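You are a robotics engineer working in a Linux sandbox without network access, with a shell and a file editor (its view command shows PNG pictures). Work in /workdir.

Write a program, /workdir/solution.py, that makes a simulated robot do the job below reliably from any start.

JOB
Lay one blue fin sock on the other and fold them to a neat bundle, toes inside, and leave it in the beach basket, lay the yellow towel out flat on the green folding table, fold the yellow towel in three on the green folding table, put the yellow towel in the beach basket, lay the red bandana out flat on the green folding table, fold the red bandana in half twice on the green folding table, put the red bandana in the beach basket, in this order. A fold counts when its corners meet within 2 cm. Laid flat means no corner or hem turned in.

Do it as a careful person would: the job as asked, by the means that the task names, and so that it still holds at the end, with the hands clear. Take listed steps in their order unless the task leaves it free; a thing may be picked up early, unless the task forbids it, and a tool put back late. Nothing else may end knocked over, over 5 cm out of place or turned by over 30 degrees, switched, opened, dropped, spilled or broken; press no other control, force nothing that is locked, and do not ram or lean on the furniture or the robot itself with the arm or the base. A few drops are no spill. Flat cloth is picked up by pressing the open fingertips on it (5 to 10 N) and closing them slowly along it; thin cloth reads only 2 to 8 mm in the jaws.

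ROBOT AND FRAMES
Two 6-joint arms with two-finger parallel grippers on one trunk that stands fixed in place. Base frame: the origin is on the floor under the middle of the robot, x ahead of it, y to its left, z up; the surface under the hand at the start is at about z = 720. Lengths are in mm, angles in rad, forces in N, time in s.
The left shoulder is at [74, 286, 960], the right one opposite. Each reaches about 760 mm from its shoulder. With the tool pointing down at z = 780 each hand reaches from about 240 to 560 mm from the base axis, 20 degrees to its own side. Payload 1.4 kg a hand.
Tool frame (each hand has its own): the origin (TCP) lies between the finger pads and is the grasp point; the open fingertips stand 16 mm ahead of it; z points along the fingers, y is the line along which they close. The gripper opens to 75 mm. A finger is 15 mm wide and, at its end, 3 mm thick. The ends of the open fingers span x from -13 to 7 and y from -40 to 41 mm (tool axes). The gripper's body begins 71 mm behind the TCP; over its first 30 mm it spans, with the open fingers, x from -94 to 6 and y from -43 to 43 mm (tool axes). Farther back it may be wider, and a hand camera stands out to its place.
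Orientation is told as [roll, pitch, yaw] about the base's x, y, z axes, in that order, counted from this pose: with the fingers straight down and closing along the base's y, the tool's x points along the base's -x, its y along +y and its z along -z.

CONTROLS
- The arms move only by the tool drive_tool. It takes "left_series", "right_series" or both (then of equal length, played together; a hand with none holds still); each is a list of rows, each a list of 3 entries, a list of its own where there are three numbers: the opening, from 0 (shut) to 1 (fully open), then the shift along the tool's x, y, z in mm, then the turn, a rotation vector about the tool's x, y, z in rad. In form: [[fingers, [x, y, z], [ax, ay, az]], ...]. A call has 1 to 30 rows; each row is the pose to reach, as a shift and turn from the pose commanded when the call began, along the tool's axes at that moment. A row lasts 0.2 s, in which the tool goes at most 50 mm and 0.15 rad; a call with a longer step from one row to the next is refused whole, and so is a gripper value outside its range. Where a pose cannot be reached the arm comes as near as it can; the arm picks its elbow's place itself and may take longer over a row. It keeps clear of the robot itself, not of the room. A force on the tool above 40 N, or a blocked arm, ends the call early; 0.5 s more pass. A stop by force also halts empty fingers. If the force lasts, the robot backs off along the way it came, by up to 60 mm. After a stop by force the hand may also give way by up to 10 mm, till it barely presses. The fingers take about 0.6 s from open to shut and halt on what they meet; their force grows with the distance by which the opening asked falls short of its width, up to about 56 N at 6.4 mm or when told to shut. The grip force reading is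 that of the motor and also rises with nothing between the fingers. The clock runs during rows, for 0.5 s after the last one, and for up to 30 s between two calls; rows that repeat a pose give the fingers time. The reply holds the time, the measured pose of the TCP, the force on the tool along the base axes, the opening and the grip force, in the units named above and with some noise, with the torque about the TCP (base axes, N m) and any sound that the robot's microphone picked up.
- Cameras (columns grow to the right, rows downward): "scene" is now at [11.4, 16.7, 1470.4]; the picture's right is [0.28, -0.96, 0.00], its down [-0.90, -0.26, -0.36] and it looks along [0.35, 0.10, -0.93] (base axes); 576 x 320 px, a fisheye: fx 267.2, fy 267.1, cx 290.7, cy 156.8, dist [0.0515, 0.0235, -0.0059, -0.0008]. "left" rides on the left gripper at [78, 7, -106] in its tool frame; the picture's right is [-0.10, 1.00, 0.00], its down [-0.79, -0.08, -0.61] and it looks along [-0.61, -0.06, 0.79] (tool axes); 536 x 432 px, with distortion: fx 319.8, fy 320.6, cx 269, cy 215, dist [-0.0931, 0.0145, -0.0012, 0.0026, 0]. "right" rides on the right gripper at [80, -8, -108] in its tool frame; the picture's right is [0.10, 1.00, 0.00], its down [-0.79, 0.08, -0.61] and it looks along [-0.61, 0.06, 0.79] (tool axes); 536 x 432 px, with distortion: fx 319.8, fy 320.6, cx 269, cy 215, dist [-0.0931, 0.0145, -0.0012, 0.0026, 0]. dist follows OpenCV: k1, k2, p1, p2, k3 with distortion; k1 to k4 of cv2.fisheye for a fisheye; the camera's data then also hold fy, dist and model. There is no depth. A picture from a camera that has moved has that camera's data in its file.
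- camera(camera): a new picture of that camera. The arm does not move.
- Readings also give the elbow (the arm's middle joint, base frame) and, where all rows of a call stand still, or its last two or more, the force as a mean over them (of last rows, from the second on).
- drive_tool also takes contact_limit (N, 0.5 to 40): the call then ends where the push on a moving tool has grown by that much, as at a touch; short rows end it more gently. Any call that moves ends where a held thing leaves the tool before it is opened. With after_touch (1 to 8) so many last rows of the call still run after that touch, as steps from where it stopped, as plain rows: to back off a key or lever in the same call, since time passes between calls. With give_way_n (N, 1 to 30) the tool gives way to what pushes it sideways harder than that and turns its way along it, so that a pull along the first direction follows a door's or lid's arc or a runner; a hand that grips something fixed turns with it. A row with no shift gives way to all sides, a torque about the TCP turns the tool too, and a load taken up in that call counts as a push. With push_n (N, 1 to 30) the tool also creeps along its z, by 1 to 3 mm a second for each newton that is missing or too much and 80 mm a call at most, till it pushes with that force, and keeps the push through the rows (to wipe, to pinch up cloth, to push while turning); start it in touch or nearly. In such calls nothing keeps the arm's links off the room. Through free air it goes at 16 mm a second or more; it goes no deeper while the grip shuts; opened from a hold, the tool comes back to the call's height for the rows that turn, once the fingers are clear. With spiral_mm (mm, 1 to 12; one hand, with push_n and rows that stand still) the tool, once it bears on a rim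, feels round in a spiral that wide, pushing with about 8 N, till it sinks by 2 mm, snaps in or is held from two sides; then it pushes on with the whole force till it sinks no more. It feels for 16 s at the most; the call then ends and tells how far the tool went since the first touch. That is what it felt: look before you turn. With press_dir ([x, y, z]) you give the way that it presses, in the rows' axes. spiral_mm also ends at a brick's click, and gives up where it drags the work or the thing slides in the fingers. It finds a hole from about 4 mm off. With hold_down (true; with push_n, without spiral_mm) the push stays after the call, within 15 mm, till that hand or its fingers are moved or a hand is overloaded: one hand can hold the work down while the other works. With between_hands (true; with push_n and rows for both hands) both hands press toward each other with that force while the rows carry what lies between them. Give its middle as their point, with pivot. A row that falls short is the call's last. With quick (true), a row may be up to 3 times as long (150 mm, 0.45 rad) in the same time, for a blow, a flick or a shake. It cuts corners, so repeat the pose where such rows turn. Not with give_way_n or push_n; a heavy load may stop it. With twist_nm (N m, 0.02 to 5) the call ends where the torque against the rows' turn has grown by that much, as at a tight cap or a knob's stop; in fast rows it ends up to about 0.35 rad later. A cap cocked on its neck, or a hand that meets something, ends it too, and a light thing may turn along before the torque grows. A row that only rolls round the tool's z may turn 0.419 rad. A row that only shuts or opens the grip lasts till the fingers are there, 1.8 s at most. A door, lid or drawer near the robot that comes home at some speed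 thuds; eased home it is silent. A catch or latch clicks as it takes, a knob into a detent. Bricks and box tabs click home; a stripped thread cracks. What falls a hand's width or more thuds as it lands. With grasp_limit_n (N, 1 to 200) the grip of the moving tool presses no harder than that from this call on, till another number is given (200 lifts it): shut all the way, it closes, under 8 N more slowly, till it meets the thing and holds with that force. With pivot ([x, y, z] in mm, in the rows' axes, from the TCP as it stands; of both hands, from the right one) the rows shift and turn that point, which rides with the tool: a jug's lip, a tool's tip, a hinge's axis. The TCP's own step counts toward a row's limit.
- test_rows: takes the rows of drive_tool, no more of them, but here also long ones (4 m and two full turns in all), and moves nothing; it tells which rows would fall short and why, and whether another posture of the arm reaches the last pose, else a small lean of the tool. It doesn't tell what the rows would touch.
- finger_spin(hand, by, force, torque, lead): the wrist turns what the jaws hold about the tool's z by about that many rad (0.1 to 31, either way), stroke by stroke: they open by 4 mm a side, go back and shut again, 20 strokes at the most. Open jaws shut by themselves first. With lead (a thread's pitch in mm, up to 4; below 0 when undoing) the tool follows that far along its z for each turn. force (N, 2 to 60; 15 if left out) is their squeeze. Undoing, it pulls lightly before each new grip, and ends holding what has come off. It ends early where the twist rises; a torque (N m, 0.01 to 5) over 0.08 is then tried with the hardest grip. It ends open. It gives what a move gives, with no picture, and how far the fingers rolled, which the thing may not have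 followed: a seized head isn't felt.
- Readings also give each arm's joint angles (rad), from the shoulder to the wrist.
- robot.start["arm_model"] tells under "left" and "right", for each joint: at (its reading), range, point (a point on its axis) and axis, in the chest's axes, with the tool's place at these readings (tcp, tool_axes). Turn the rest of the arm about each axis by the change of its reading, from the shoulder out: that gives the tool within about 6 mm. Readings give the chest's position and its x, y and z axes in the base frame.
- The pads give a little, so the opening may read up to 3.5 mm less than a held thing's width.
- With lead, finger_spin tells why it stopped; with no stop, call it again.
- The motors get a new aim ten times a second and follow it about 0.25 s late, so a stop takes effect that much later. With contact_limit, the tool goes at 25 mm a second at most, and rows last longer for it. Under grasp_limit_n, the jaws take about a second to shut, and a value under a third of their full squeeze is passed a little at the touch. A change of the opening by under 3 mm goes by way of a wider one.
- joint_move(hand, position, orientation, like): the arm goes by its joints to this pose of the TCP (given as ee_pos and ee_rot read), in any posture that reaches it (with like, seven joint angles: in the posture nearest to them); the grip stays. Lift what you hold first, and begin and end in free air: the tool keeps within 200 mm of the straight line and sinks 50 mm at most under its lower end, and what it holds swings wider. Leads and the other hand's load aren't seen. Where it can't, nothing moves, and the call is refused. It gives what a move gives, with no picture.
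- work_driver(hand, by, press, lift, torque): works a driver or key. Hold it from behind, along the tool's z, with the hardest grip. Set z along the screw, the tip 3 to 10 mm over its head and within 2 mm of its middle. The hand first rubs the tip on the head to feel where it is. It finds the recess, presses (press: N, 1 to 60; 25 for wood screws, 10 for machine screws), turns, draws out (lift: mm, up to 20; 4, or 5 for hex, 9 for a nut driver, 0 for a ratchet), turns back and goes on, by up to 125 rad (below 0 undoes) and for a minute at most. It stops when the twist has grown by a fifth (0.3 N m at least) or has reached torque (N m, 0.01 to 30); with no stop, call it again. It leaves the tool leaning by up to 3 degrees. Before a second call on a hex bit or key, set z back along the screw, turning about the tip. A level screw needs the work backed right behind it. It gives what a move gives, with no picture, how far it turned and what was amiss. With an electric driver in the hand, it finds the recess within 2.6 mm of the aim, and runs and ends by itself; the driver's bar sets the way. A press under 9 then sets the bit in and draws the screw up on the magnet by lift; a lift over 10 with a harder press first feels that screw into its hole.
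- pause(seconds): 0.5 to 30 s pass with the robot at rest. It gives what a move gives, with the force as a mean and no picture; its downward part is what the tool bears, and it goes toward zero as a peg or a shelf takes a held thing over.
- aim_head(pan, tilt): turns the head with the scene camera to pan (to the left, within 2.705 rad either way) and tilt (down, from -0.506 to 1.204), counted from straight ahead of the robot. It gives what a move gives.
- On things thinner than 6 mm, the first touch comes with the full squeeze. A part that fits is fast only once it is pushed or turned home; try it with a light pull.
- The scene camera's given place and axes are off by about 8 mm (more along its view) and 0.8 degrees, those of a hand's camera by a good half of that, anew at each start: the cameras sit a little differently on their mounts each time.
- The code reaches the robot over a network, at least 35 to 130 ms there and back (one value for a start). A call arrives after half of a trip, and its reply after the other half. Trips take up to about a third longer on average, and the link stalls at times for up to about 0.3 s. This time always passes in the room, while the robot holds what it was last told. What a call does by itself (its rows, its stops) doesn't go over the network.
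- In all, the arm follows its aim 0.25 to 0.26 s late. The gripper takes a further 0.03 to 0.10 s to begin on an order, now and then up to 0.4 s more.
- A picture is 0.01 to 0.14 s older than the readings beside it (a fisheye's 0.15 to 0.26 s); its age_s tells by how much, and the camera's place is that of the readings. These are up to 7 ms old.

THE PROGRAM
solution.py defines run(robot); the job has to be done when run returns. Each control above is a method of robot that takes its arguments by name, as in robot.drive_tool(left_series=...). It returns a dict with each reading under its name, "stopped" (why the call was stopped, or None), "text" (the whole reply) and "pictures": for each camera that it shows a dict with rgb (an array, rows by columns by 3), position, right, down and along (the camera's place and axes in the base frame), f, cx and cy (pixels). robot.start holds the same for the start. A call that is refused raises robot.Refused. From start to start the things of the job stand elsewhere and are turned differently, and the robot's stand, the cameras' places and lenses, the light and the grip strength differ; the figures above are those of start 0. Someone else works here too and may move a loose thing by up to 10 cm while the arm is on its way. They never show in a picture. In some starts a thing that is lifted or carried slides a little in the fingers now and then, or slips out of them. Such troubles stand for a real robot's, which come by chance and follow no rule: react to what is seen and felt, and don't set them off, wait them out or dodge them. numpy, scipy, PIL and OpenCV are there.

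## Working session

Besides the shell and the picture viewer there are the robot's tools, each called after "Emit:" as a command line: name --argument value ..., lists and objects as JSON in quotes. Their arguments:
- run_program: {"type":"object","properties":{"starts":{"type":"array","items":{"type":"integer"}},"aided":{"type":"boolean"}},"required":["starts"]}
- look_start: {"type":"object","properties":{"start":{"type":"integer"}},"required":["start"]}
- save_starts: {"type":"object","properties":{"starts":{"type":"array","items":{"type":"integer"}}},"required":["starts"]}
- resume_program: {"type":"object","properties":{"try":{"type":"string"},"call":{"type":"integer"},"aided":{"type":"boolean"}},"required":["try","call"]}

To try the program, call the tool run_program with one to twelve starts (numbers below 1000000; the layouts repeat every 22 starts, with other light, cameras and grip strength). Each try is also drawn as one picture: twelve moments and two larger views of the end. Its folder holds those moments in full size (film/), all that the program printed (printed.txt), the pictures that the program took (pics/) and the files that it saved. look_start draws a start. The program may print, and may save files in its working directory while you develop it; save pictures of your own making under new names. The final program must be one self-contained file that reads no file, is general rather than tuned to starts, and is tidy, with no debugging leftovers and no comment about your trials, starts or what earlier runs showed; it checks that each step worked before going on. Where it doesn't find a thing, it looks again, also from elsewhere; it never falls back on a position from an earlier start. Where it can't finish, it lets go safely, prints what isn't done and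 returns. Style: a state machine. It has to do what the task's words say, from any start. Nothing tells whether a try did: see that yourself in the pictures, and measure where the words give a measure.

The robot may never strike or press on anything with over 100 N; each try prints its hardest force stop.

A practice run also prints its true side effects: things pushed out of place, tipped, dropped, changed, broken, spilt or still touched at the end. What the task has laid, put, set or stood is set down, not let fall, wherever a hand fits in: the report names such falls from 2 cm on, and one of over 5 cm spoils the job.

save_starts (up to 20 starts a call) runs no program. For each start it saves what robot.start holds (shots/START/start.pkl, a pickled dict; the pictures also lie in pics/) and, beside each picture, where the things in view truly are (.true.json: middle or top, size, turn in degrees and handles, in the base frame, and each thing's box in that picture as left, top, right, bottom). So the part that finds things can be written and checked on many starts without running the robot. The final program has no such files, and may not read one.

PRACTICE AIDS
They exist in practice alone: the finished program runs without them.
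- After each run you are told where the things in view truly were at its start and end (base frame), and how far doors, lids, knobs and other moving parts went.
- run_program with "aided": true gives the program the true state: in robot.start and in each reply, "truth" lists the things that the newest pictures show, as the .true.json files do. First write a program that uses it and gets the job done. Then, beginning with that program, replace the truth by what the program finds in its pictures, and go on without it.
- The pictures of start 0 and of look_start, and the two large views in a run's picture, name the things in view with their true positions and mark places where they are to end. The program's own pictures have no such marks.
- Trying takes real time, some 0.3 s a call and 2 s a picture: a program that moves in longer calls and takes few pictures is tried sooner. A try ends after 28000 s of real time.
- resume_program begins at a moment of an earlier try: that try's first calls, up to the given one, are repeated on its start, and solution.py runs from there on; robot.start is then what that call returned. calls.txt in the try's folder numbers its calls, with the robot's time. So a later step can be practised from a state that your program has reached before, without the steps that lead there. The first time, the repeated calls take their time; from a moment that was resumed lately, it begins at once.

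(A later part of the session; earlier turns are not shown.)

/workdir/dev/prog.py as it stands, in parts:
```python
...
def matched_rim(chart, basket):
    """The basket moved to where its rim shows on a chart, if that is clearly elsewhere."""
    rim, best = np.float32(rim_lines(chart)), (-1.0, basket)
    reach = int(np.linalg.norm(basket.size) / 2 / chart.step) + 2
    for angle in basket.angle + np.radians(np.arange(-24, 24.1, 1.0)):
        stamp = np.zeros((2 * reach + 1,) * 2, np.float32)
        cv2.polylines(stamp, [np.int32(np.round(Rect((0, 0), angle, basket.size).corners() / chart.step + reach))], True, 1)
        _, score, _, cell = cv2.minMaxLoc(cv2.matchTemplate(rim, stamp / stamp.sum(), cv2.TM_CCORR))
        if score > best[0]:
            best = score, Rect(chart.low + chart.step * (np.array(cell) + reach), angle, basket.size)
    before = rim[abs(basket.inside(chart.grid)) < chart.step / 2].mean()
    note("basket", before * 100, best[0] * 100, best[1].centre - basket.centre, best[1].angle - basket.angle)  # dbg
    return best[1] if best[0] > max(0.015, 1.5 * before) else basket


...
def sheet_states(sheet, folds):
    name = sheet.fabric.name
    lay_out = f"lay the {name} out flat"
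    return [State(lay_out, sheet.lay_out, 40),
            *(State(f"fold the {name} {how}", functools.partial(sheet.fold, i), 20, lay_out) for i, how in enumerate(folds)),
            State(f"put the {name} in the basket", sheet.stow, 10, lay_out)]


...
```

Emit:
run_program --starts '[35,2,39,23,0,3,4,5,8,10,14,16]' --aided true

```text
start 35: the program ran to its end; ended at 1138 s after 685 calls; force stops 0; side effects: none; picture: runs/082_start35/film.png
truly, at the start (base frame, mm): beach basket top [444.0, -781.0, 724.0], turned 87.0 degrees; blue fin sock middle [380.0, -274.0, 723.0], its own corners (two of the hem, then the upper outer ends) [[229.0, -166.0, 726.0], [343.0, -349.0, 722.0], [566.0, -333.0, 723.0], [556.0, -258.0, 726.0]], the middle of its top edge [359.0, -253.0, 722.0], 100% lying open; blue fin sock middle [375.0, -450.0, 723.0], its own corners (two of the hem, then the upper outer ends) [[254.0, -309.0, 726.0], [320.0, -515.0, 722.0], [541.0, -553.0, 723.0], [549.0, -478.0, 726.0]], the middle of its top edge [359.0, -425.0, 722.0], 100% lying open; yellow towel middle [341.0, 63.0, 740.0], its own corners [[306.0, 110.0, 723.0], [416.0, 178.0, 723.0], [447.0, 94.0, 735.0], [201.0, 49.0, 723.0]], 28% lying open; green folding table top [500.0, -340.0, 720.0], turned -90.0 degrees; red bandana middle [639.0, 35.0, 749.0], its own corners [[660.0, 46.0, 721.0], [574.0, -98.0, 721.0], [700.0, 62.0, 773.0], [691.0, 197.0, 721.0]], 17% lying open
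truly, at the end (base frame, mm): beach basket top [444.0, -781.0, 724.0], turned 87.0 degrees; blue fin sock middle [593.0, -704.0, 741.0], its own corners (two of the hem, then the upper outer ends) [[618.0, -689.0, 746.0], [576.0, -763.0, 750.0], [535.0, -733.0, 738.0], [537.0, -667.0, 744.0]], the middle of its top edge [609.0, -680.0, 727.0], 35% lying open; blue fin sock middle [594.0, -709.0, 741.0], its own corners (two of the hem, then the upper outer ends) [[616.0, -707.0, 744.0], [566.0, -765.0, 753.0], [532.0, -724.0, 729.0], [548.0, -666.0, 727.0]], the middle of its top edge [594.0, -683.0, 729.0], 32% lying open; yellow towel middle [394.0, -789.0, 735.0], its own corners [[460.0, -844.0, 736.0], [500.0, -666.0, 729.0], [338.0, -636.0, 746.0], [303.0, -911.0, 736.0]], 33% lying open; green folding table top [500.0, -340.0, 720.0], turned -90.0 degrees; red bandana middle [447.0, -793.0, 742.0], its own corners [[499.0, -667.0, 735.0], [480.0, -658.0, 738.0], [485.0, -663.0, 749.0], [500.0, -666.0, 733.0]], 25% lying open; beach basket middle [444.0, -781.0, 740.0], turned 87.0 degrees

start 2: the program ran to its end; ended at 952 s after 585 calls; force stops 1, the hardest at 40 N; side effects: none; picture: runs/082_start2/film.png
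truly, at the start (base frame, mm): beach basket top [493.0, -573.0, 724.0], turned 88.0 degrees; blue fin sock middle [380.0, -74.0, 723.0], its own corners (two of the hem, then the upper outer ends) [[229.0, 34.0, 726.0], [343.0, -149.0, 722.0], [566.0, -133.0, 723.0], [556.0, -58.0, 726.0]], the middle of its top edge [359.0, -53.0, 722.0], 100% lying open; blue fin sock middle [375.0, -250.0, 723.0], its own corners (two of the hem, then the upper outer ends) [[254.0, -109.0, 726.0], [320.0, -315.0, 722.0], [541.0, -353.0, 723.0], [549.0, -278.0, 726.0]], the middle of its top edge [359.0, -225.0, 722.0], 100% lying open; yellow towel middle [361.0, 273.0, 741.0], its own corners [[310.0, 315.0, 723.0], [405.0, 405.0, 723.0], [453.0, 337.0, 735.0], [295.0, 128.0, 726.0]], 27% lying open; green folding table top [500.0, -140.0, 720.0], turned -90.0 degrees; red bandana middle [662.0, 245.0, 749.0], its own corners [[684.0, 237.0, 721.0], [556.0, 154.0, 721.0], [733.0, 237.0, 721.0], [753.0, 361.0, 740.0]], 14% lying open
truly, at the end (base frame, mm): beach basket top [493.0, -576.0, 724.0], turned 89.0 degrees; blue fin sock middle [632.0, -501.0, 743.0], its own corners (two of the hem, then the upper outer ends) [[645.0, -500.0, 752.0], [628.0, -561.0, 742.0], [585.0, -534.0, 753.0], [579.0, -472.0, 735.0]], the middle of its top edge [640.0, -474.0, 725.0], 32% lying open; blue fin sock middle [634.0, -504.0, 742.0], its own corners (two of the hem, then the upper outer ends) [[661.0, -492.0, 745.0], [614.0, -558.0, 751.0], [596.0, -551.0, 748.0], [575.0, -489.0, 728.0]], the middle of its top edge [636.0, -473.0, 731.0], 29% lying open; yellow towel middle [421.0, -584.0, 736.0], its own corners [[527.0, -453.0, 733.0], [496.0, -729.0, 766.0], [338.0, -710.0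, 733.0], [355.0, -434.0, 756.0]], 35% lying open; green folding table top [500.0, -140.0, 720.0], turned -90.0 degrees; red bandana middle [466.0, -577.0, 742.0], its own corners [[502.0, -435.0, 764.0], [484.0, -444.0, 763.0], [417.0, -580.0, 743.0], [471.0, -448.0, 753.0]], 26% lying open; beach basket middle [493.0, -576.0, 740.0], turned 89.0 degrees
truly, parts that move: middle sliding door slides from 0 (shut) to 950 (open) mm: 950 at the start, 950 to 950 on the way, 950 at the end
Setback: a move fell short: stopped in row 5 (right hand): the force on the tool passed its limit at 40 N (the readings are from after the stop); the commanded pose is now the measured one

start 39: the program ran to its end; ended at 94 s after 68 calls; force stops 0; side effects: none; picture: runs/082_start39/film.png
truly, at the start (base frame, mm): beach basket top [400.0, -550.0, 724.0], turned -90.0 degrees; blue fin sock middle [380.0, -74.0, 723.0], its own corners (two of the hem, then the upper outer ends) [[229.0, 34.0, 726.0], [343.0, -149.0, 722.0], [566.0, -133.0, 723.0], [556.0, -58.0, 726.0]], the middle of its top edge [359.0, -53.0, 722.0], 100% lying open; blue fin sock middle [375.0, -250.0, 723.0], its own corners (two of the hem, then the upper outer ends) [[254.0, -109.0, 726.0], [320.0, -315.0, 722.0], [541.0, -353.0, 723.0], [549.0, -278.0, 726.0]], the middle of its top edge [359.0, -225.0, 722.0], 100% lying open; yellow towel middle [350.0, 301.0, 742.0], its own corners [[301.0, 317.0, 723.0], [370.0, 439.0, 723.0], [433.0, 381.0, 735.0], [235.0, 220.0, 747.0]], 26% lying open; green folding table top [500.0, -140.0, 720.0], turned -90.0 degrees; red bandana middle [667.0, 280.0, 749.0], its own corners [[689.0, 298.0, 721.0], [628.0, 140.0, 723.0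], [742.0, 315.0, 745.0], [664.0, 439.0, 728.0]], 15% lying open
truly, at the end (base frame, mm): beach basket top [400.0, -550.0, 724.0], turned -90.0 degrees; blue fin sock middle [381.0, -72.0, 722.0], its own corners (two of the hem, then the upper outer ends) [[232.0, 39.0, 725.0], [342.0, -147.0, 721.0], [566.0, -133.0, 722.0], [555.0, -58.0, 725.0]], the middle of its top edge [359.0, -51.0, 721.0], 100% lying open; blue fin sock middle [385.0, -75.0, 728.0], its own corners (two of the hem, then the upper outer ends) [[257.0, 27.0, 727.0], [344.0, -150.0, 726.0], [558.0, -126.0, 727.0], [547.0, -75.0, 732.0]], the middle of its top edge [365.0, -55.0, 724.0], 100% lying open; yellow towel middle [350.0, 301.0, 742.0], its own corners [[301.0, 317.0, 723.0], [370.0, 439.0, 723.0], [433.0, 381.0, 735.0], [235.0, 220.0, 747.0]], 26% lying open; green folding table top [500.0, -140.0, 720.0], turned -90.0 degrees; red bandana middle [667.0, 280.0, 749.0], its own corners [[689.0, 298.0, 721.0], [628.0, 140.0, 723.0], [742.0, 315.0, 745.0], [664.0, 439.0, 728.0]], 15% lying open; beach basket middle [400.0, -550.0, 740.0], turned -90.0 degrees
Setback: the right arm cannot reach [240.  19. 746.]
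Setback: the right arm cannot reach [234.  28. 747.]
Setback: the right arm cannot reach [234.  29. 747.]
Setback: the right arm cannot reach [236.  29. 747.]
Setback: the right arm cannot reach [232.  28. 747.]
Setback: the right arm cannot reach [234.  29. 747.]
Setback: the right arm cannot reach [232.  26. 765.]

start 23: the program ran to its end; ended at 1892 s after 1118 calls; force stops 1, the hardest at 40 N; side effects: none; picture: runs/082_start23/film.png
truly, at the start (base frame, mm): beach basket top [400.0, -350.0, 724.0], turned -90.0 degrees; blue fin sock middle [380.0, 126.0, 723.0], its own corners (two of the hem, then the upper outer ends) [[229.0, 234.0, 726.0], [343.0, 50.0, 722.0], [566.0, 67.0, 723.0], [556.0, 142.0, 726.0]], the middle of its top edge [359.0, 147.0, 722.0], 100% lying open; blue fin sock middle [375.0, -51.0, 723.0], its own corners (two of the hem, then the upper outer ends) [[254.0, 91.0, 726.0], [320.0, -115.0, 722.0], [541.0, -153.0, 723.0], [549.0, -78.0, 726.0]], the middle of its top edge [359.0, -25.0, 722.0], 100% lying open; yellow towel middle [301.0, 445.0, 742.0], its own corners [[244.0, 471.0, 723.0], [305.0, 576.0, 723.0], [368.0, 528.0, 730.0], [267.0, 289.0, 726.0]], 26% lying open; green folding table top [500.0, 60.0, 720.0], turned -90.0 degrees; red bandana middle [640.0, 426.0, 751.0], its own corners [[671.0, 416.0, 721.0], [542.0, 327.0, 721.0], [695.0, 416.0, 721.0], [683.0, 566.0, 721.0]], 14% lying open; beach basket middle [400.0, -350.0, 740.0], turned -90.0 degrees
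truly, at the end (base frame, mm): beach basket top [377.0, -339.0, 724.0], turned -89.0 degrees; blue fin sock middle [507.0, -259.0, 742.0], its own corners (two of the hem, then the upper outer ends) [[522.0, -269.0, 744.0], [497.0, -325.0, 740.0], [442.0, -259.0, 740.0], [499.0, -244.0, 762.0]], the middle of its top edge [526.0, -242.0, 725.0], 35% lying open; blue fin sock middle [506.0, -256.0, 740.0], its own corners (two of the hem, then the upper outer ends) [[527.0, -258.0, 748.0], [489.0, -318.0, 755.0], [424.0, -236.0, 730.0], [457.0, -203.0, 753.0]], the middle of its top edge [514.0, -235.0, 733.0], 37% lying open; yellow towel middle [300.0, -352.0, 736.0], its own corners [[210.0, -206.0, 734.0], [230.0, -481.0, 750.0], [383.0, -497.0, 760.0], [379.0, -218.0, 734.0]], 34% lying open; green folding table top [500.0, 60.0, 720.0], turned -90.0 degrees; red bandana middle [344.0, -348.0, 744.0], its own corners [[386.0, -220.0, 731.0], [351.0, -222.0, 748.0], [376.0, -230.0, 764.0], [350.0, -227.0, 762.0]], 25% lying open; beach basket middle [377.0, -339.0, 740.0], turned -89.0 degrees
truly, parts that move: jaw of the second pink peg turns from 0 (shut) to 17 (open) degrees: -0 at the start, -0 to -0 on the way, -0 at the end
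Setback: the sock is not where it was seen
Setback: the sock is not where it was seen
Setback: the towel is not where it was seen
Setback: the towel is not where it was seen
Setback: the towel is not where it was seen
Setback: a move fell short: stopped in row 7 (left hand): the arm was blocked; the commanded pose is now the measured one
Setback: a move fell short: stopped in row 9 (left hand): the arm was blocked; the commanded pose is now the measured one
Setback: the bandana is not where it was seen
Setback: a move fell short: stopped in row 7 (left hand): the arm was blocked; the commanded pose is now the measured one
Setback: the bandana cannot be slid from where it lies
Setback: the bandana cannot be slid from where it lies
Setback: the bandana cannot be slid from where it lies
Setback: the bandana cannot be slid from where it lies
Setback: the bandana cannot be slid from where it lies
Setback: the bandana is not where it was seen
Setback: a move fell short: stopped in row 4 (left hand): the force on the tool passed its limit at 40 N (the readings are from after the stop); the commanded pose is now the measured one

start 0: the program ran to its end; ended at 1921 s after 1158 calls; force stops 0; side effects: none; picture: runs/082_start0/film.png
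truly, at the start (base frame, mm): beach basket top [550.0, 400.0, 724.0], turned 90.0 degrees; blue fin sock middle [570.0, -76.0, 723.0], its own corners (two of the hem, then the upper outer ends) [[721.0, -184.0, 726.0], [607.0, -1.0, 722.0], [384.0, -17.0, 723.0], [394.0, -92.0, 726.0]], the middle of its top edge [591.0, -97.0, 722.0], 100% lying open; blue fin sock middle [575.0, 100.0, 723.0], its own corners (two of the hem, then the upper outer ends) [[696.0, -41.0, 726.0], [630.0, 165.0, 722.0], [409.0, 203.0, 723.0], [401.0, 128.0, 726.0]], the middle of its top edge [591.0, 75.0, 722.0], 100% lying open; yellow towel middle [609.0, -442.0, 743.0], its own corners [[661.0, -484.0, 723.0], [571.0, -565.0, 723.0], [510.0, -502.0, 732.0], [709.0, -313.0, 764.0]], 27% lying open; green folding table top [450.0, -10.0, 720.0], turned 90.0 degrees; red bandana middle [309.0, -422.0, 751.0], its own corners [[268.0, -409.0, 721.0], [403.0, -319.0, 722.0], [260.0, -430.0, 799.0], [216.0, -546.0, 721.0]], 15% lying open
truly, at the end (base frame, mm): beach basket top [550.0, 402.0, 724.0], turned 90.0 degrees; blue fin sock middle [678.0, 342.0, 737.0], its own corners (two of the hem, then the upper outer ends) [[709.0, 303.0, 726.0], [666.0, 381.0, 725.0], [633.0, 315.0, 726.0], [682.0, 291.0, 732.0]], the middle of its top edge [704.0, 324.0, 749.0], 44% lying open; blue fin sock middle [678.0, 380.0, 751.0], its own corners (two of the hem, then the upper outer ends) [[678.0, 313.0, 739.0], [689.0, 380.0, 743.0], [662.0, 377.0, 734.0], [656.0, 356.0, 768.0]], the middle of its top edge [680.0, 400.0, 765.0], 41% lying open; yellow towel middle [482.0, 416.0, 736.0], its own corners [[588.0, 288.0, 727.0], [558.0, 528.0, 790.0], [396.0, 540.0, 738.0], [419.0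, 264.0, 752.0]], 35% lying open; green folding table top [450.0, -10.0, 720.0], turned 90.0 degrees; red bandana middle [526.0, 405.0, 744.0], its own corners [[540.0, 269.0, 747.0], [542.0, 274.0, 758.0], [541.0, 268.0, 741.0], [542.0, 268.0, 746.0]], 23% lying open; beach basket middle [550.0, 402.0, 740.0], turned 90.0 degrees; middle sliding door middle [81.0, 688.0, 1032.0], slid to 950.0 (shut 0.0, open 950.0); inner sliding door middle [86.0, 728.0, 1032.0], slid to 1900.0 (shut 0.0, open 1900.0)
truly, parts that move: middle sliding door slides from 0 (shut) to 950 (open) mm: 950 at the start, 950 to 950 on the way, 950 at the end; inner sliding door slides from 0 (shut) to 1900 (open) mm: 1900 at the start, 1900 to 1900 on the way, 1900 at the end; jaw of the second pink peg turns from 0 (shut) to 17 (open) degrees: -0 at the start, -0 to -0 on the way, -0 at the end; jaw of the third green peg turns from 0 (shut) to 17 (open) degrees: -0 at the start, -0 to -0 on the way, -0 at the end; jaw of the third orange peg turns from 0 (shut) to 17 (open) degrees: -0 at the start, -0 to -0 on the way, -0 at the end
Setback: the left arm cannot reach [217. 119. 759.]

start 3: the program ran to its end; ended at 2069 s after 1207 calls; force stops 2, the hardest at 40 N; side effects: bandana is still touched; picture: runs/082_start3/film.png
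truly, at the start (base frame, mm): beach basket top [400.0, -750.0, 724.0], turned -90.0 degrees; blue fin sock middle [380.0, -274.0, 723.0], its own corners (two of the hem, then the upper outer ends) [[229.0, -166.0, 726.0], [343.0, -349.0, 722.0], [566.0, -333.0, 723.0], [556.0, -258.0, 726.0]], the middle of its top edge [359.0, -253.0, 722.0], 100% lying open; blue fin sock middle [375.0, -450.0, 723.0], its own corners (two of the hem, then the upper outer ends) [[254.0, -309.0, 726.0], [320.0, -515.0, 722.0], [541.0, -553.0, 723.0], [549.0, -478.0, 726.0]], the middle of its top edge [359.0, -425.0, 722.0], 100% lying open; yellow towel middle [385.0, 47.0, 743.0], its own corners [[337.0, 82.0, 723.0], [421.0, 166.0, 724.0], [466.0, 114.0, 732.0], [256.0, -19.0, 723.0]], 25% lying open; green folding table top [500.0, -340.0, 720.0], turned -90.0 degrees; red bandana middle [653.0, 96.0, 750.0], its own corners [[682.0, 99.0, 721.0], [614.0, -46.0, 726.0], [714.0, 96.0, 721.0], [679.0, 241.0, 721.0]], 14% lying open
truly, at the end (base frame, mm): blue fin sock middle [584.0, -679.0, 778.0], its own corners (two of the hem, then the upper outer ends) [[630.0, -651.0, 778.0], [557.0, -710.0, 740.0], [628.0, -750.0, 784.0], [631.0, -691.0, 770.0]], the middle of its top edge [560.0, -661.0, 782.0], 43% lying open; yellow towel middle [408.0, -762.0, 736.0], its own corners [[309.0, -877.0, 729.0], [373.0, -612.0, 760.0], [520.0, -638.0, 737.0], [460.0, -895.0, 777.0]], 33% lying open; green folding table top [500.0, -340.0, 720.0], turned -90.0 degrees; red bandana middle [460.0, -20.0, 732.0], its own corners [[395.0, 169.0, 722.0], [611.0, 175.0, 733.0], [584.0, -228.0, 727.0], [391.0, -205.0, 723.0]], 59% lying open
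Setback: a move fell short: out of reach
Setback: a move fell short: stopped in row 3 (left hand): the force on the tool passed its limit at 40 N (the readings are from after the stop); the commanded pose is now the measured one
Setback: a move fell short: out of reach
Setback: a move fell short: stopped in row 13 (right hand): the force on the tool passed its limit at 40 N (the readings are from after the stop); the commanded pose is now the measured one

start 4: the program ran to its end; ended at 730 s after 442 calls; force stops 0; side effects: none; picture: runs/082_start4/film.png
truly, at the start (base frame, mm): beach basket top [562.0, -427.0, 724.0], turned -94.0 degrees; blue fin sock middle [380.0, 26.0, 723.0], its own corners (two of the hem, then the upper outer ends) [[229.0, 134.0, 726.0], [343.0, -50.0, 722.0], [566.0, -33.0, 723.0], [556.0, 42.0, 726.0]], the middle of its top edge [359.0, 47.0, 722.0], 100% lying open; blue fin sock middle [375.0, -151.0, 723.0], its own corners (two of the hem, then the upper outer ends) [[254.0, -9.0, 726.0], [320.0, -215.0, 722.0], [541.0, -253.0, 723.0], [549.0, -178.0, 726.0]], the middle of its top edge [359.0, -125.0, 722.0], 100% lying open; yellow towel middle [327.0, 296.0, 741.0], its own corners [[275.0, 336.0, 723.0], [360.0, 420.0, 724.0], [409.0, 360.0, 731.0], [205.0, 237.0, 723.0]], 26% lying open; green folding table top [500.0, -40.0, 720.0], turned -90.0 degrees; red bandana middle [604.0, 299.0, 749.0], its own corners [[623.0, 312.0, 721.0], [528.0, 172.0, 731.0], [669.0, 329.0, 733.0], [685.0, 436.0, 721.0]], 15% lying open
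truly, at the end (base frame, mm): beach basket top [562.0, -427.0, 724.0], turned -94.0 degrees; blue fin sock middle [715.0, -363.0, 741.0], its own corners (two of the hem, then the upper outer ends) [[768.0, -357.0, 777.0], [642.0, -386.0, 725.0], [746.0, -382.0, 726.0], [696.0, -394.0, 726.0]], the middle of its top edge [708.0, -367.0, 756.0], 34% lying open; blue fin sock middle [719.0, -382.0, 767.0], its own corners (two of the hem, then the upper outer ends) [[785.0, -375.0, 760.0], [656.0, -392.0, 746.0], [756.0, -398.0, 735.0], [707.0, -418.0, 725.0]], the middle of its top edge [704.0, -355.0, 789.0], 37% lying open; yellow towel middle [480.0, -433.0, 737.0], its own corners [[420.0, -278.0, 747.0], [398.0, -553.0, 748.0], [551.0, -564.0, 783.0], [568.0, -301.0, 749.0]], 31% lying open; green folding table top [500.0, -40.0, 720.0], turned -90.0 degrees; red bandana middle [532.0, -439.0, 742.0], its own corners [[567.0, -312.0, 749.0], [539.0, -311.0, 751.0], [535.0, -296.0, 749.0], [560.0, -316.0, 749.0]], 24% lying open; beach basket middle [562.0, -427.0, 740.0], turned -94.0 degrees

start 5: the program ran to its end; ended at 666 s after 508 calls; force stops 0; side effects: beach towel is still touched; picture: runs/082_start5/film.png
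truly, at the start (base frame, mm): blue fin sock middle [330.0, -224.0, 723.0], its own corners (two of the hem, then the upper outer ends) [[179.0, -116.0, 726.0], [293.0, -300.0, 722.0], [516.0, -283.0, 723.0], [506.0, -208.0, 726.0]], the middle of its top edge [309.0, -203.0, 722.0], 100% lying open; blue fin sock middle [325.0, -401.0, 723.0], its own corners (two of the hem, then the upper outer ends) [[204.0, -259.0, 726.0], [270.0, -465.0, 722.0], [491.0, -503.0, 723.0], [499.0, -428.0, 726.0]], the middle of its top edge [309.0, -375.0, 722.0], 100% lying open; yellow towel middle [269.0, 125.0, 742.0], its own corners [[220.0, 159.0, 723.0], [296.0, 252.0, 723.0], [352.0, 192.0, 732.0], [162.0, 73.0, 723.0]], 25% lying open; green folding table top [450.0, -290.0, 720.0], turned -90.0 degrees; red bandana middle [561.0, 94.0, 748.0], its own corners [[572.0, 105.0, 721.0], [553.0, -50.0, 726.0], [614.0, 114.0, 723.0], [530.0, 235.0, 721.0]], 14% lying open
truly, at the end (base frame, mm): beach basket top [350.0, -700.0, 724.0], turned -90.0 degrees; blue fin sock middle [523.0, -628.0, 772.0], its own corners (two of the hem, then the upper outer ends) [[562.0, -632.0, 755.0], [484.0, -634.0, 742.0], [556.0, -689.0, 739.0], [577.0, -643.0, 751.0]], the middle of its top edge [512.0, -587.0, 788.0], 41% lying open; blue fin sock middle [517.0, -635.0, 745.0], its own corners (two of the hem, then the upper outer ends) [[545.0, -605.0, 759.0], [485.0, -660.0, 734.0], [535.0, -690.0, 732.0], [535.0, -643.0, 744.0]], the middle of its top edge [518.0, -594.0, 755.0], 27% lying open; yellow towel middle [307.0, 430.0, 744.0], its own corners [[304.0, 489.0, 518.0], [229.0, 444.0, 647.0], [242.0, 368.0, 820.0], [355.0, 480.0, 627.0]], 12% lying open; green folding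 table top [450.0, -290.0, 720.0], turned -90.0 degrees; red bandana middle [303.0, -436.0, 747.0], its own corners [[281.0, -419.0, 738.0], [289.0, -416.0, 721.0], [339.0, -509.0, 721.0], [331.0, -380.0, 721.0]], 15% lying open; beach basket middle [350.0, -700.0, 740.0], turned -90.0 degrees
Setback: the towel is not in view
Setback: the towel is not in view
Setback: the towel is not in view
Setback: the towel is not in view
Setback: the towel is not in view
Setback: the towel is not in view
Setback: the towel is not in view
Setback: the towel is not in view
Setback: the towel is not in view
Setback: the towel is not in view
Setback: the towel is not in view
Setback: the towel is not in view
Setback: the towel is not in view
Setback: the towel is not in view
Setback: the towel is not in view
Setback: the towel is not in view
Setback: the towel is not in view
Setback: the towel is not in view
Setback: the towel is not in view

start 8: the program ran to its end; ended at 1055 s after 660 calls; force stops 0; side effects: none; picture: runs/082_start8/film.png
truly, at the start (base frame, mm): beach basket top [450.0, -500.0, 724.0], turned -90.0 degrees; blue fin sock middle [430.0, -24.0, 723.0], its own corners (two of the hem, then the upper outer ends) [[279.0, 84.0, 726.0], [393.0, -100.0, 722.0], [616.0, -83.0, 723.0], [606.0, -8.0, 726.0]], the middle of its top edge [409.0, -3.0, 722.0], 100% lying open; blue fin sock middle [425.0, -201.0, 723.0], its own corners (two of the hem, then the upper outer ends) [[304.0, -59.0, 726.0], [370.0, -265.0, 722.0], [591.0, -303.0, 723.0], [599.0, -228.0, 726.0]], the middle of its top edge [409.0, -175.0, 722.0], 100% lying open; yellow towel middle [338.0, 275.0, 742.0], its own corners [[303.0, 317.0, 723.0], [410.0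, 385.0, 728.0], [433.0, 310.0, 730.0], [192.0, 248.0, 748.0]], 25% lying open; green folding table top [550.0, -90.0, 720.0], turned -90.0 degrees; red bandana middle [657.0, 267.0, 744.0], its own corners [[672.0, 261.0, 721.0], [541.0, 163.0, 725.0], [691.0, 250.0, 721.0], [753.0, 366.0, 721.0]], 19% lying open
truly, at the end (base frame, mm): beach basket top [450.0, -500.0, 724.0], turned -90.0 degrees; blue fin sock middle [595.0, -582.0, 739.0], its own corners (two of the hem, then the upper outer ends) [[633.0, -586.0, 728.0], [526.0, -581.0, 734.0], [614.0, -639.0, 725.0], [644.0, -604.0, 726.0]], the middle of its top edge [604.0, -557.0, 744.0], 29% lying open; blue fin sock middle [593.0, -578.0, 766.0], its own corners (two of the hem, then the upper outer ends) [[634.0, -582.0, 731.0], [530.0, -594.0, 739.0], [644.0, -597.0, 739.0], [637.0, -549.0, 766.0]], the middle of its top edge [583.0, -548.0, 779.0], 37% lying open; yellow towel middle [372.0, -520.0, 737.0], its own corners [[482.0, -387.0, 727.0], [454.0, -628.0, 783.0], [291.0, -644.0, 769.0], [307.0, -368.0, 733.0]], 33% lying open; green folding table top [550.0, -90.0, 720.0], turned -90.0 degrees; red bandana middle [430.0, -514.0, 741.0], its own corners [[452.0, -377.0, 746.0], [454.0, -395.0, 758.0], [466.0, -379.0, 737.0], [463.0, -385.0, 739.0]], 24% lying open; beach basket middle [450.0, -500.0, 740.0], turned -90.0 degrees

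start 10: the program ran to its end; ended at 1475 s after 920 calls; force stops 1, the hardest at 40 N; side effects: none; picture: runs/082_start10/film.png
truly, at the start (base frame, mm): beach basket top [430.0, -433.0, 724.0], turned 95.0 degrees; blue fin sock middle [380.0, 26.0, 723.0], its own corners (two of the hem, then the upper outer ends) [[229.0, 134.0, 726.0], [343.0, -49.0, 722.0], [566.0, -33.0, 723.0], [556.0, 42.0, 726.0]], the middle of its top edge [359.0, 47.0, 722.0], 100% lying open; blue fin sock middle [375.0, -150.0, 723.0], its own corners (two of the hem, then the upper outer ends) [[254.0, -9.0, 726.0], [320.0, -215.0, 722.0], [541.0, -253.0, 723.0], [549.0, -178.0, 726.0]], the middle of its top edge [359.0, -125.0, 722.0], 100% lying open; yellow towel middle [305.0, 377.0, 743.0], its own corners [[246.0, 403.0, 723.0], [316.0, 511.0, 723.0], [367.0, 453.0, 729.0], [214.0, 265.0, 754.0]], 26% lying open; green folding table top [500.0, -40.0, 720.0], turned -90.0 degrees; red bandana middle [618.0, 401.0, 751.0], its own corners [[635.0, 414.0, 721.0], [557.0, 276.0, 723.0], [682.0, 418.0, 742.0], [634.0, 536.0, 721.0]], 14% lying open
truly, at the end (base frame, mm): beach basket top [429.0, -433.0, 724.0], turned 95.0 degrees; blue fin sock middle [570.0, -491.0, 760.0], its own corners (two of the hem, then the upper outer ends) [[615.0, -500.0, 762.0], [512.0, -502.0, 744.0], [578.0, -523.0, 743.0], [627.0, -526.0, 762.0]], the middle of its top edge [572.0, -480.0, 775.0], 34% lying open; blue fin sock middle [580.0, -503.0, 736.0], its own corners (two of the hem, then the upper outer ends) [[613.0, -506.0, 725.0], [506.0, -511.0, 725.0], [588.0, -512.0, 727.0], [561.0, -514.0, 725.0]], the middle of its top edge [580.0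, -515.0, 742.0], 40% lying open; yellow towel middle [365.0, -446.0, 735.0], its own corners [[290.0, -580.0, 742.0], [287.0, -307.0, 754.0], [448.0, -305.0, 744.0], [429.0, -492.0, 739.0]], 32% lying open; green folding table top [500.0, -40.0, 720.0], turned -90.0 degrees; red bandana middle [409.0, -443.0, 744.0], its own corners [[420.0, -305.0, 745.0], [424.0, -308.0, 747.0], [416.0, -305.0, 747.0], [415.0, -324.0, 761.0]], 23% lying open; beach basket middle [429.0, -433.0, 740.0], turned 95.0 degrees
Setback: a move fell short: stopped in row 10 (right hand): the force on the tool passed its limit at 40 N (the readings are from after the stop); the commanded pose is now the measured one
Setback: a move fell short: out of reach
Setback: the bandana is not where it was seen
Setback: a move fell short: out of reach
Setback: a move fell short: out of reach
Setback: a move fell short: out of reach

start 14: the program ran to its end; ended at 548 s after 350 calls; force stops 0; side effects: none; picture: runs/082_start14/film.png
truly, at the start (base frame, mm): beach basket top [390.0, -473.0, 724.0], turned 90.0 degrees; blue fin sock middle [380.0, 26.0, 723.0], its own corners (two of the hem, then the upper outer ends) [[229.0, 134.0, 726.0], [343.0, -49.0, 722.0], [566.0, -33.0, 723.0], [556.0, 42.0, 726.0]], the middle of its top edge [359.0, 47.0, 722.0], 100% lying open; blue fin sock middle [375.0, -150.0, 723.0], its own corners (two of the hem, then the upper outer ends) [[254.0, -9.0, 726.0], [320.0, -215.0, 722.0], [541.0, -253.0, 723.0], [549.0, -178.0, 726.0]], the middle of its top edge [359.0, -125.0, 722.0], 100% lying open; yellow towel middle [283.0, 346.0, 742.0], its own corners [[235.0, 385.0, 723.0], [328.0, 464.0, 724.0], [380.0, 411.0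, 734.0], [218.0, 207.0, 727.0]], 26% lying open; green folding table top [500.0, -40.0, 720.0], turned -90.0 degrees; red bandana middle [571.0, 309.0, 749.0], its own corners [[593.0, 307.0, 721.0], [491.0, 185.0, 722.0], [617.0, 322.0, 721.0], [634.0, 451.0, 721.0]], 15% lying open
truly, at the end (base frame, mm): beach basket top [390.0, -473.0, 724.0], turned 90.0 degrees; blue fin sock middle [538.0, -558.0, 740.0], its own corners (two of the hem, then the upper outer ends) [[577.0, -563.0, 726.0], [485.0, -544.0, 727.0], [551.0, -610.0, 726.0], [543.0, -611.0, 740.0]], the middle of its top edge [549.0, -556.0, 752.0], 32% lying open; blue fin sock middle [557.0, -517.0, 753.0], its own corners (two of the hem, then the upper outer ends) [[573.0, -572.0, 742.0], [501.0, -456.0, 747.0], [574.0, -591.0, 740.0], [538.0, -574.0, 784.0]], the middle of its top edge [563.0, -491.0, 747.0], 42% lying open; yellow towel middle [302.0, -491.0, 737.0], its own corners [[225.0, -617.0, 771.0], [231.0, -343.0, 728.0], [392.0, -349.0, 729.0], [390.0, -615.0, 773.0]], 32% lying open; green folding table top [500.0, -40.0, 720.0], turned -90.0 degrees; red bandana middle [360.0, -481.0, 739.0], its own corners [[392.0, -349.0, 737.0], [393.0, -347.0, 732.0], [398.0, -351.0, 739.0], [397.0, -348.0, 739.0]], 24% lying open; beach basket middle [390.0, -473.0, 740.0], turned 90.0 degrees

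start 16: the program ran to its end; ended at 1052 s after 718 calls; force stops 0; side effects: beach towel is still touched; picture: runs/082_start16/film.png
truly, at the start (base frame, mm): beach basket top [523.0, 425.0, 724.0], turned 95.0 degrees; blue fin sock middle [570.0, -76.0, 723.0], its own corners (two of the hem, then the upper outer ends) [[721.0, -184.0, 726.0], [607.0, -1.0, 722.0], [384.0, -17.0, 723.0], [394.0, -92.0, 726.0]], the middle of its top edge [591.0, -97.0, 722.0], 100% lying open; blue fin sock middle [575.0, 100.0, 723.0], its own corners (two of the hem, then the upper outer ends) [[696.0, -41.0, 726.0], [630.0, 165.0, 722.0], [409.0, 203.0, 723.0], [401.0, 128.0, 726.0]], the middle of its top edge [591.0, 75.0, 722.0], 100% lying open; yellow towel middle [624.0, -412.0, 742.0], its own corners [[681.0, -444.0, 723.0], [612.0, -543.0, 723.0], [543.0, -489.0, 732.0], [724.0, -288.0, 759.0]], 26% lying open; green folding table top [450.0, -10.0, 720.0], turned 90.0 degrees; red bandana middle [321.0, -359.0, 754.0], its own corners [[296.0, -369.0, 721.0], [382.0, -233.0, 721.0], [262.0, -358.0, 721.0], [283.0, -501.0, 721.0]], 15% lying open
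truly, at the end (base frame, mm): beach basket top [524.0, 426.0, 724.0], turned 95.0 degrees; blue fin sock middle [652.0, 499.0, 738.0], its own corners (two of the hem, then the upper outer ends) [[702.0, 497.0, 725.0], [627.0, 516.0, 739.0], [615.0, 483.0, 729.0], [666.0, 470.0, 726.0]], the middle of its top edge [702.0, 491.0, 750.0], 33% lying open; blue fin sock middle [661.0, 498.0, 766.0], its own corners (two of the hem, then the upper outer ends) [[686.0, 465.0, 725.0], [667.0, 542.0, 751.0], [617.0, 503.0, 747.0], [651.0, 464.0, 750.0]], the middle of its top edge [675.0, 486.0, 786.0], 31% lying open; yellow towel middle [321.0, -340.0, 772.0], its own corners [[296.0, -406.0, 794.0], [346.0, -362.0, 725.0], [418.0, -125.0, 733.0], [240.0, -292.0, 723.0]], 32% lying open; green folding table top [450.0, -10.0, 720.0], turned 90.0 degrees; red bandana middle [541.0, -142.0, 736.0], its own corners [[433.0, -137.0, 735.0], [435.0, -185.0, 721.0], [576.0, -257.0, 721.0], [662.0, -111.0, 723.0]], 21% lying open; beach basket middle [524.0, 426.0, 740.0], turned 95.0 degrees; middle sliding door middle [81.0, 688.0, 1032.0], slid to 950.0 (shut 0.0, open 950.0); inner sliding door middle [86.0, 728.0, 1032.0], slid to 1900.0 (shut 0.0, open 1900.0)
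truly, parts that move: middle sliding door slides from 0 (shut) to 950 (open) mm: 950 at the start, 950 to 950 on the way, 950 at the end; inner sliding door slides from 0 (shut) to 1900 (open) mm: 1900 at the start, 1900 to 1900 on the way, 1900 at the end; jaw of the second pink peg turns from 0 (shut) to 17 (open) degrees: -0 at the start, -0 to -0 on the way, -0 at the end
Setback: the towel is not where it was seen
Setback: the towel is not where it was seen
Setback: the towel is not where it was seen
Setback: the towel is not where it was seen
Setback: the towel is not where it was seen
Setback: the towel is not where it was seen
Setback: the towel is not where it was seen
Setback: the towel is not where it was seen
Setback: the towel is not where it was seen
Setback: the towel is not where it was seen
Setback: the towel is not where it was seen
Setback: the towel is not where it was seen
Setback: the towel is not where it was seen
Setback: the towel is not where it was seen
Setback: the towel is not where it was seen
Setback: the towel is not where it was seen
Setback: the towel is not where it was seen
Setback: the towel is not where it was seen
Setback: the towel is not where it was seen
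Setback: the towel is not where it was seen
```

```bash
cd /workdir; for s in 35 2 23 0 3 4 8 10 14; do echo "== $s: $(dev/ev 082 $s 'STATE' | sed -E 's/STATE //; s/ the / /g; s/in basket//; s/out flat//; s/DONE/ok/' | grep -v setback | tr '\n' ' ')"; done; echo; dev/ev 082 39 . | tail -22 | head -12; dev/ev 082 5 . | head -32
```

```text
== 35: [96] lay one sock on other ok [111] fold toes in ok [126] fold cuffs over ok [142] put socks  ok [146] check socks  ok [167] make room for towel ok [296] lay towel  ok [342] fold towel in three UNok [376] lay towel  ok [396] fold towel in three ok [420] put towel  ok [602] lay  ok [626] fold in half ok [663] fold in half again ok [684] put  ok 
== 2: [34] lay one sock on other ok [58] fold toes in ok [73] fold cuffs over ok [89] put socks  ok [93] check socks  ok [110] make room for towel ok [187] lay towel  ok [222] fold towel in three UNok [320] lay towel  ok [374] fold towel in three ok [406] put towel  ok [492] lay  ok [516] fold in half ok [554] fold in half again ok [584] put  ok 
== 23: [34] lay one sock on other ok [49] fold toes in ok [76] fold cuffs over ok [92] put socks  ok [96] check socks  ok [114] make room for towel ok [389] lay towel  ok [423] fold towel in three ok [464] put towel  ok [628] lay  ok [653] fold in half ok [698] fold in half again UNok [932] lay  ok [1020] fold in half ok [1084] fold in half again ok [1117] put  ok 
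== 0: [22] make room for towel ok [175] lay towel  ok [241] fold towel in three ok [273] put towel  ok [1074] lay  ok [1098] fold in half ok [1136] fold in half again ok [1157] put  ok 
== 3: [48] make room for towel ok [213] lay towel  ok [249] fold towel in three UNok [359] lay towel  ok [394] fold towel in three UNok [428] lay towel  ok [448] fold towel in three ok [472] put towel  ok [583] lay  ok [644] fold in half ok [690] fold in half again UNok [1089] lay  ok [1113] fold in half ok [1161] fold in half again UNok 
== 4: [32] make room for towel ok [143] lay towel  ok [163] fold towel in three ok [196] put towel  ok [316] lay  ok [361] fold in half ok [408] fold in half again ok [441] put  ok 
== 8: [48] make room for towel ok [147] lay towel  ok [193] fold towel in three UNok [203] lay towel  ok [223] fold towel in three ok [247] put towel  ok [346] lay  ok [371] fold in half ok [416] fold in half again UNok [578] lay  ok [602] fold in half ok [638] fold in half again ok [659] put  ok 
== 10: [19] make room for towel ok [126] lay towel  ok [171] fold towel in three UNok [196] lay towel  ok [216] fold towel in three ok [240] put towel  ok [838] lay  ok [863] fold in half ok [898] fold in half again ok [919] put  ok 
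== 14: [32] make room for towel ok [126] lay towel  ok [146] fold towel in three ok [170] put towel  ok [246] lay  ok [270] fold in half ok [316] fold in half again ok [349] put  ok 

[33] SOCKS [33140] 0 0 []
[33] STATE lay one sock on the other DONE
[34] SOCKFOLD 0 33140 4516 [376 158] T [[-137 132 5] [-44 -63 1] [180 -69 2] [176 6 5] [-113 118 7] [-43 -66 6] [173 -62 7] [166 -10 12]] top 22
[37] SETBACK the right arm cannot reach [234 28 747]
[37] STATE fold the toes in setback
[40] SOCKFOLD 0 33152 4504 [376 158] T [[-137 132 5] [-44 -63 1] [180 -69 2] [176 6 5] [-113 118 7] [-43 -66 6] [173 -62 7] [166 -10 12]] top 22
[43] SETBACK the right arm cannot reach [234 29 747]
[43] STATE fold the toes in setback
[46] SOCKFOLD 0 33156 4528 [376 158] T [[-137 132 5] [-44 -63 1] [180 -69 2] [176 6 5] [-113 118 7] [-43 -66 6] [173 -62 7] [166 -10 12]] top 22
[49] SETBACK the right arm cannot reach [236 29 747]
[49] STATE fold the toes in setback
[52] SOCKFOLD 0 33204 4536 [376 158] T [[-137 132 5] [-44 -63 1] [180 -70 2] [176 6 5] [-113 118 7] [-43 -66 6] [173 -62 7] [166 -10 12]] top 22
[2] anchor left True [0.29 -0.31 -0.41]
[3] anchor right True [-0.41 1.31 1 ]
[29] shift right [550 78] [302 -352] [302 -448]
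[36] PINCH 0 0.04 [[550 78] 0.79 0.6 8.1 8.0 #0:41]
[52] shift right [320 -468] [302 -352] [302 -448]
[59] PINCH 0 0.04 [[320 -468] 0.0 0.0 6.4 5.9 #0:31]
[75] STATE make room for the towel DONE
[88] single 0.45 right [336.39 75.13 0.67 0 ]
[95] PINCH towel 0 0.04 [[330 81] 0.0 0.0 6.9 6.8 #2:108]
[106] pair 0.04 0.04 [0.25 0.28] [[395  3  -0.34 0  1.65] [325  -261  -0.07 0  1.64]]
[114] PINCH towel 0 0.04 [[394 5] 0.26 0.0 4.6 4.3 #0:90 [326 -253] 0.0 0.0 9.1 7.7 #2:112]
[119] taut 277.26 [4.1 #0:95 6.5 #2:120] length 240 182 flip [0 1] [1.3 1.6]
[128] pair 0.06 0.06 [0.25 0.45] [[442  83  -1.69 0  0.12] [259  -143  1.54 0  -0.23]]
[136] PINCH towel 0 0.04 [[438 82] 0.0 0.0 6.9 3.6 #1:33 [260 -114] 0.26 0.0 0.0 0.0 #3:45]
[142] STOPPED stopped in row 2 right hand: the held thing left the tool; the commanded pose is now the measured one
[144] PINCH towel 6 0.10 [[270 -118] 0.26 0.0 7.9 7.9 #3:45]
[151] taut 326.52 [2.7 #1:53 3.9 #2:104] length 340 278 flip [1 0] [-1.6 1.3]
[159] anchor right True [-0.91 -0.27 -2.66]
[170] pair 1.28 1.66 [1.03 0.45] [[482  195  -0.87 0  -0.7 ] [451  -149  1.39 0  0.18]]
[178] PINCH towel 0 0.04 [[478 197] -0.0 0.0 3.9 3.6 #0:8 [454 -150] 0.0 0.0 4.2 4.2 #3:60]
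[185] taut 360.10 [3.1 #0:13 4.1 #3:98] length 380 297 flip [1 1] [-1.6 1.6]
[194] FLAT [-88 -0 -97 -10] [3 0 1 23] 4.43 T open 0.81 top 40 sides [361 295 415 176] z [10 3 3 26]
[194] slide [365.71 -29.91] [459.07 1.38] 1.60 5270 [[442 46 374 67] [370 -194 621 26]]
[203] pair 1.13 1.80 [0.92 1.11] [[336  179  -0.12 0  1.43] [239  -52  2.61 0.6  -0.51]]
[211] PINCH towel 0 0.04 [[333 181] 0.26 0.0 3.7 3.7 #1:3 [231 -39] -0.52 0.6 2.6 2.5 #0:9]
[217] taut 263.59 [3.3 #1:16 2.2 #0:7] length 484 483 flip [0 0] [1.3 2.1]
[222] lay 437 [0.94 480 0.9 442]
[228] FLAT [-5 -2 -25 -5] [-2 -0 2 7] 16.07 T open 0.99 top 23 sides [499 265 483 300] z [8 7 3 4] in [4 4 5 25]
[228] stroke left [672 169] [0.99 0.12] 0 [281 120]
[236] FLAT [-16 -5 -16 -12] [-3 1 -0 4] 2.05 T open 0.96 top 12 sides [481 287 482 291] z [9 10 3 4] in [1 2 9 8]
[236] stroke right [677 -49] [1 0.06] 25 [300 -73]
[244] FLAT [-16 -3 -13 -11] [1 -1 1 3] 3.14 T open 0.97 top 16 sides [474 289 486 294] z [10 10 3 4] in [11 3 5 3]
```

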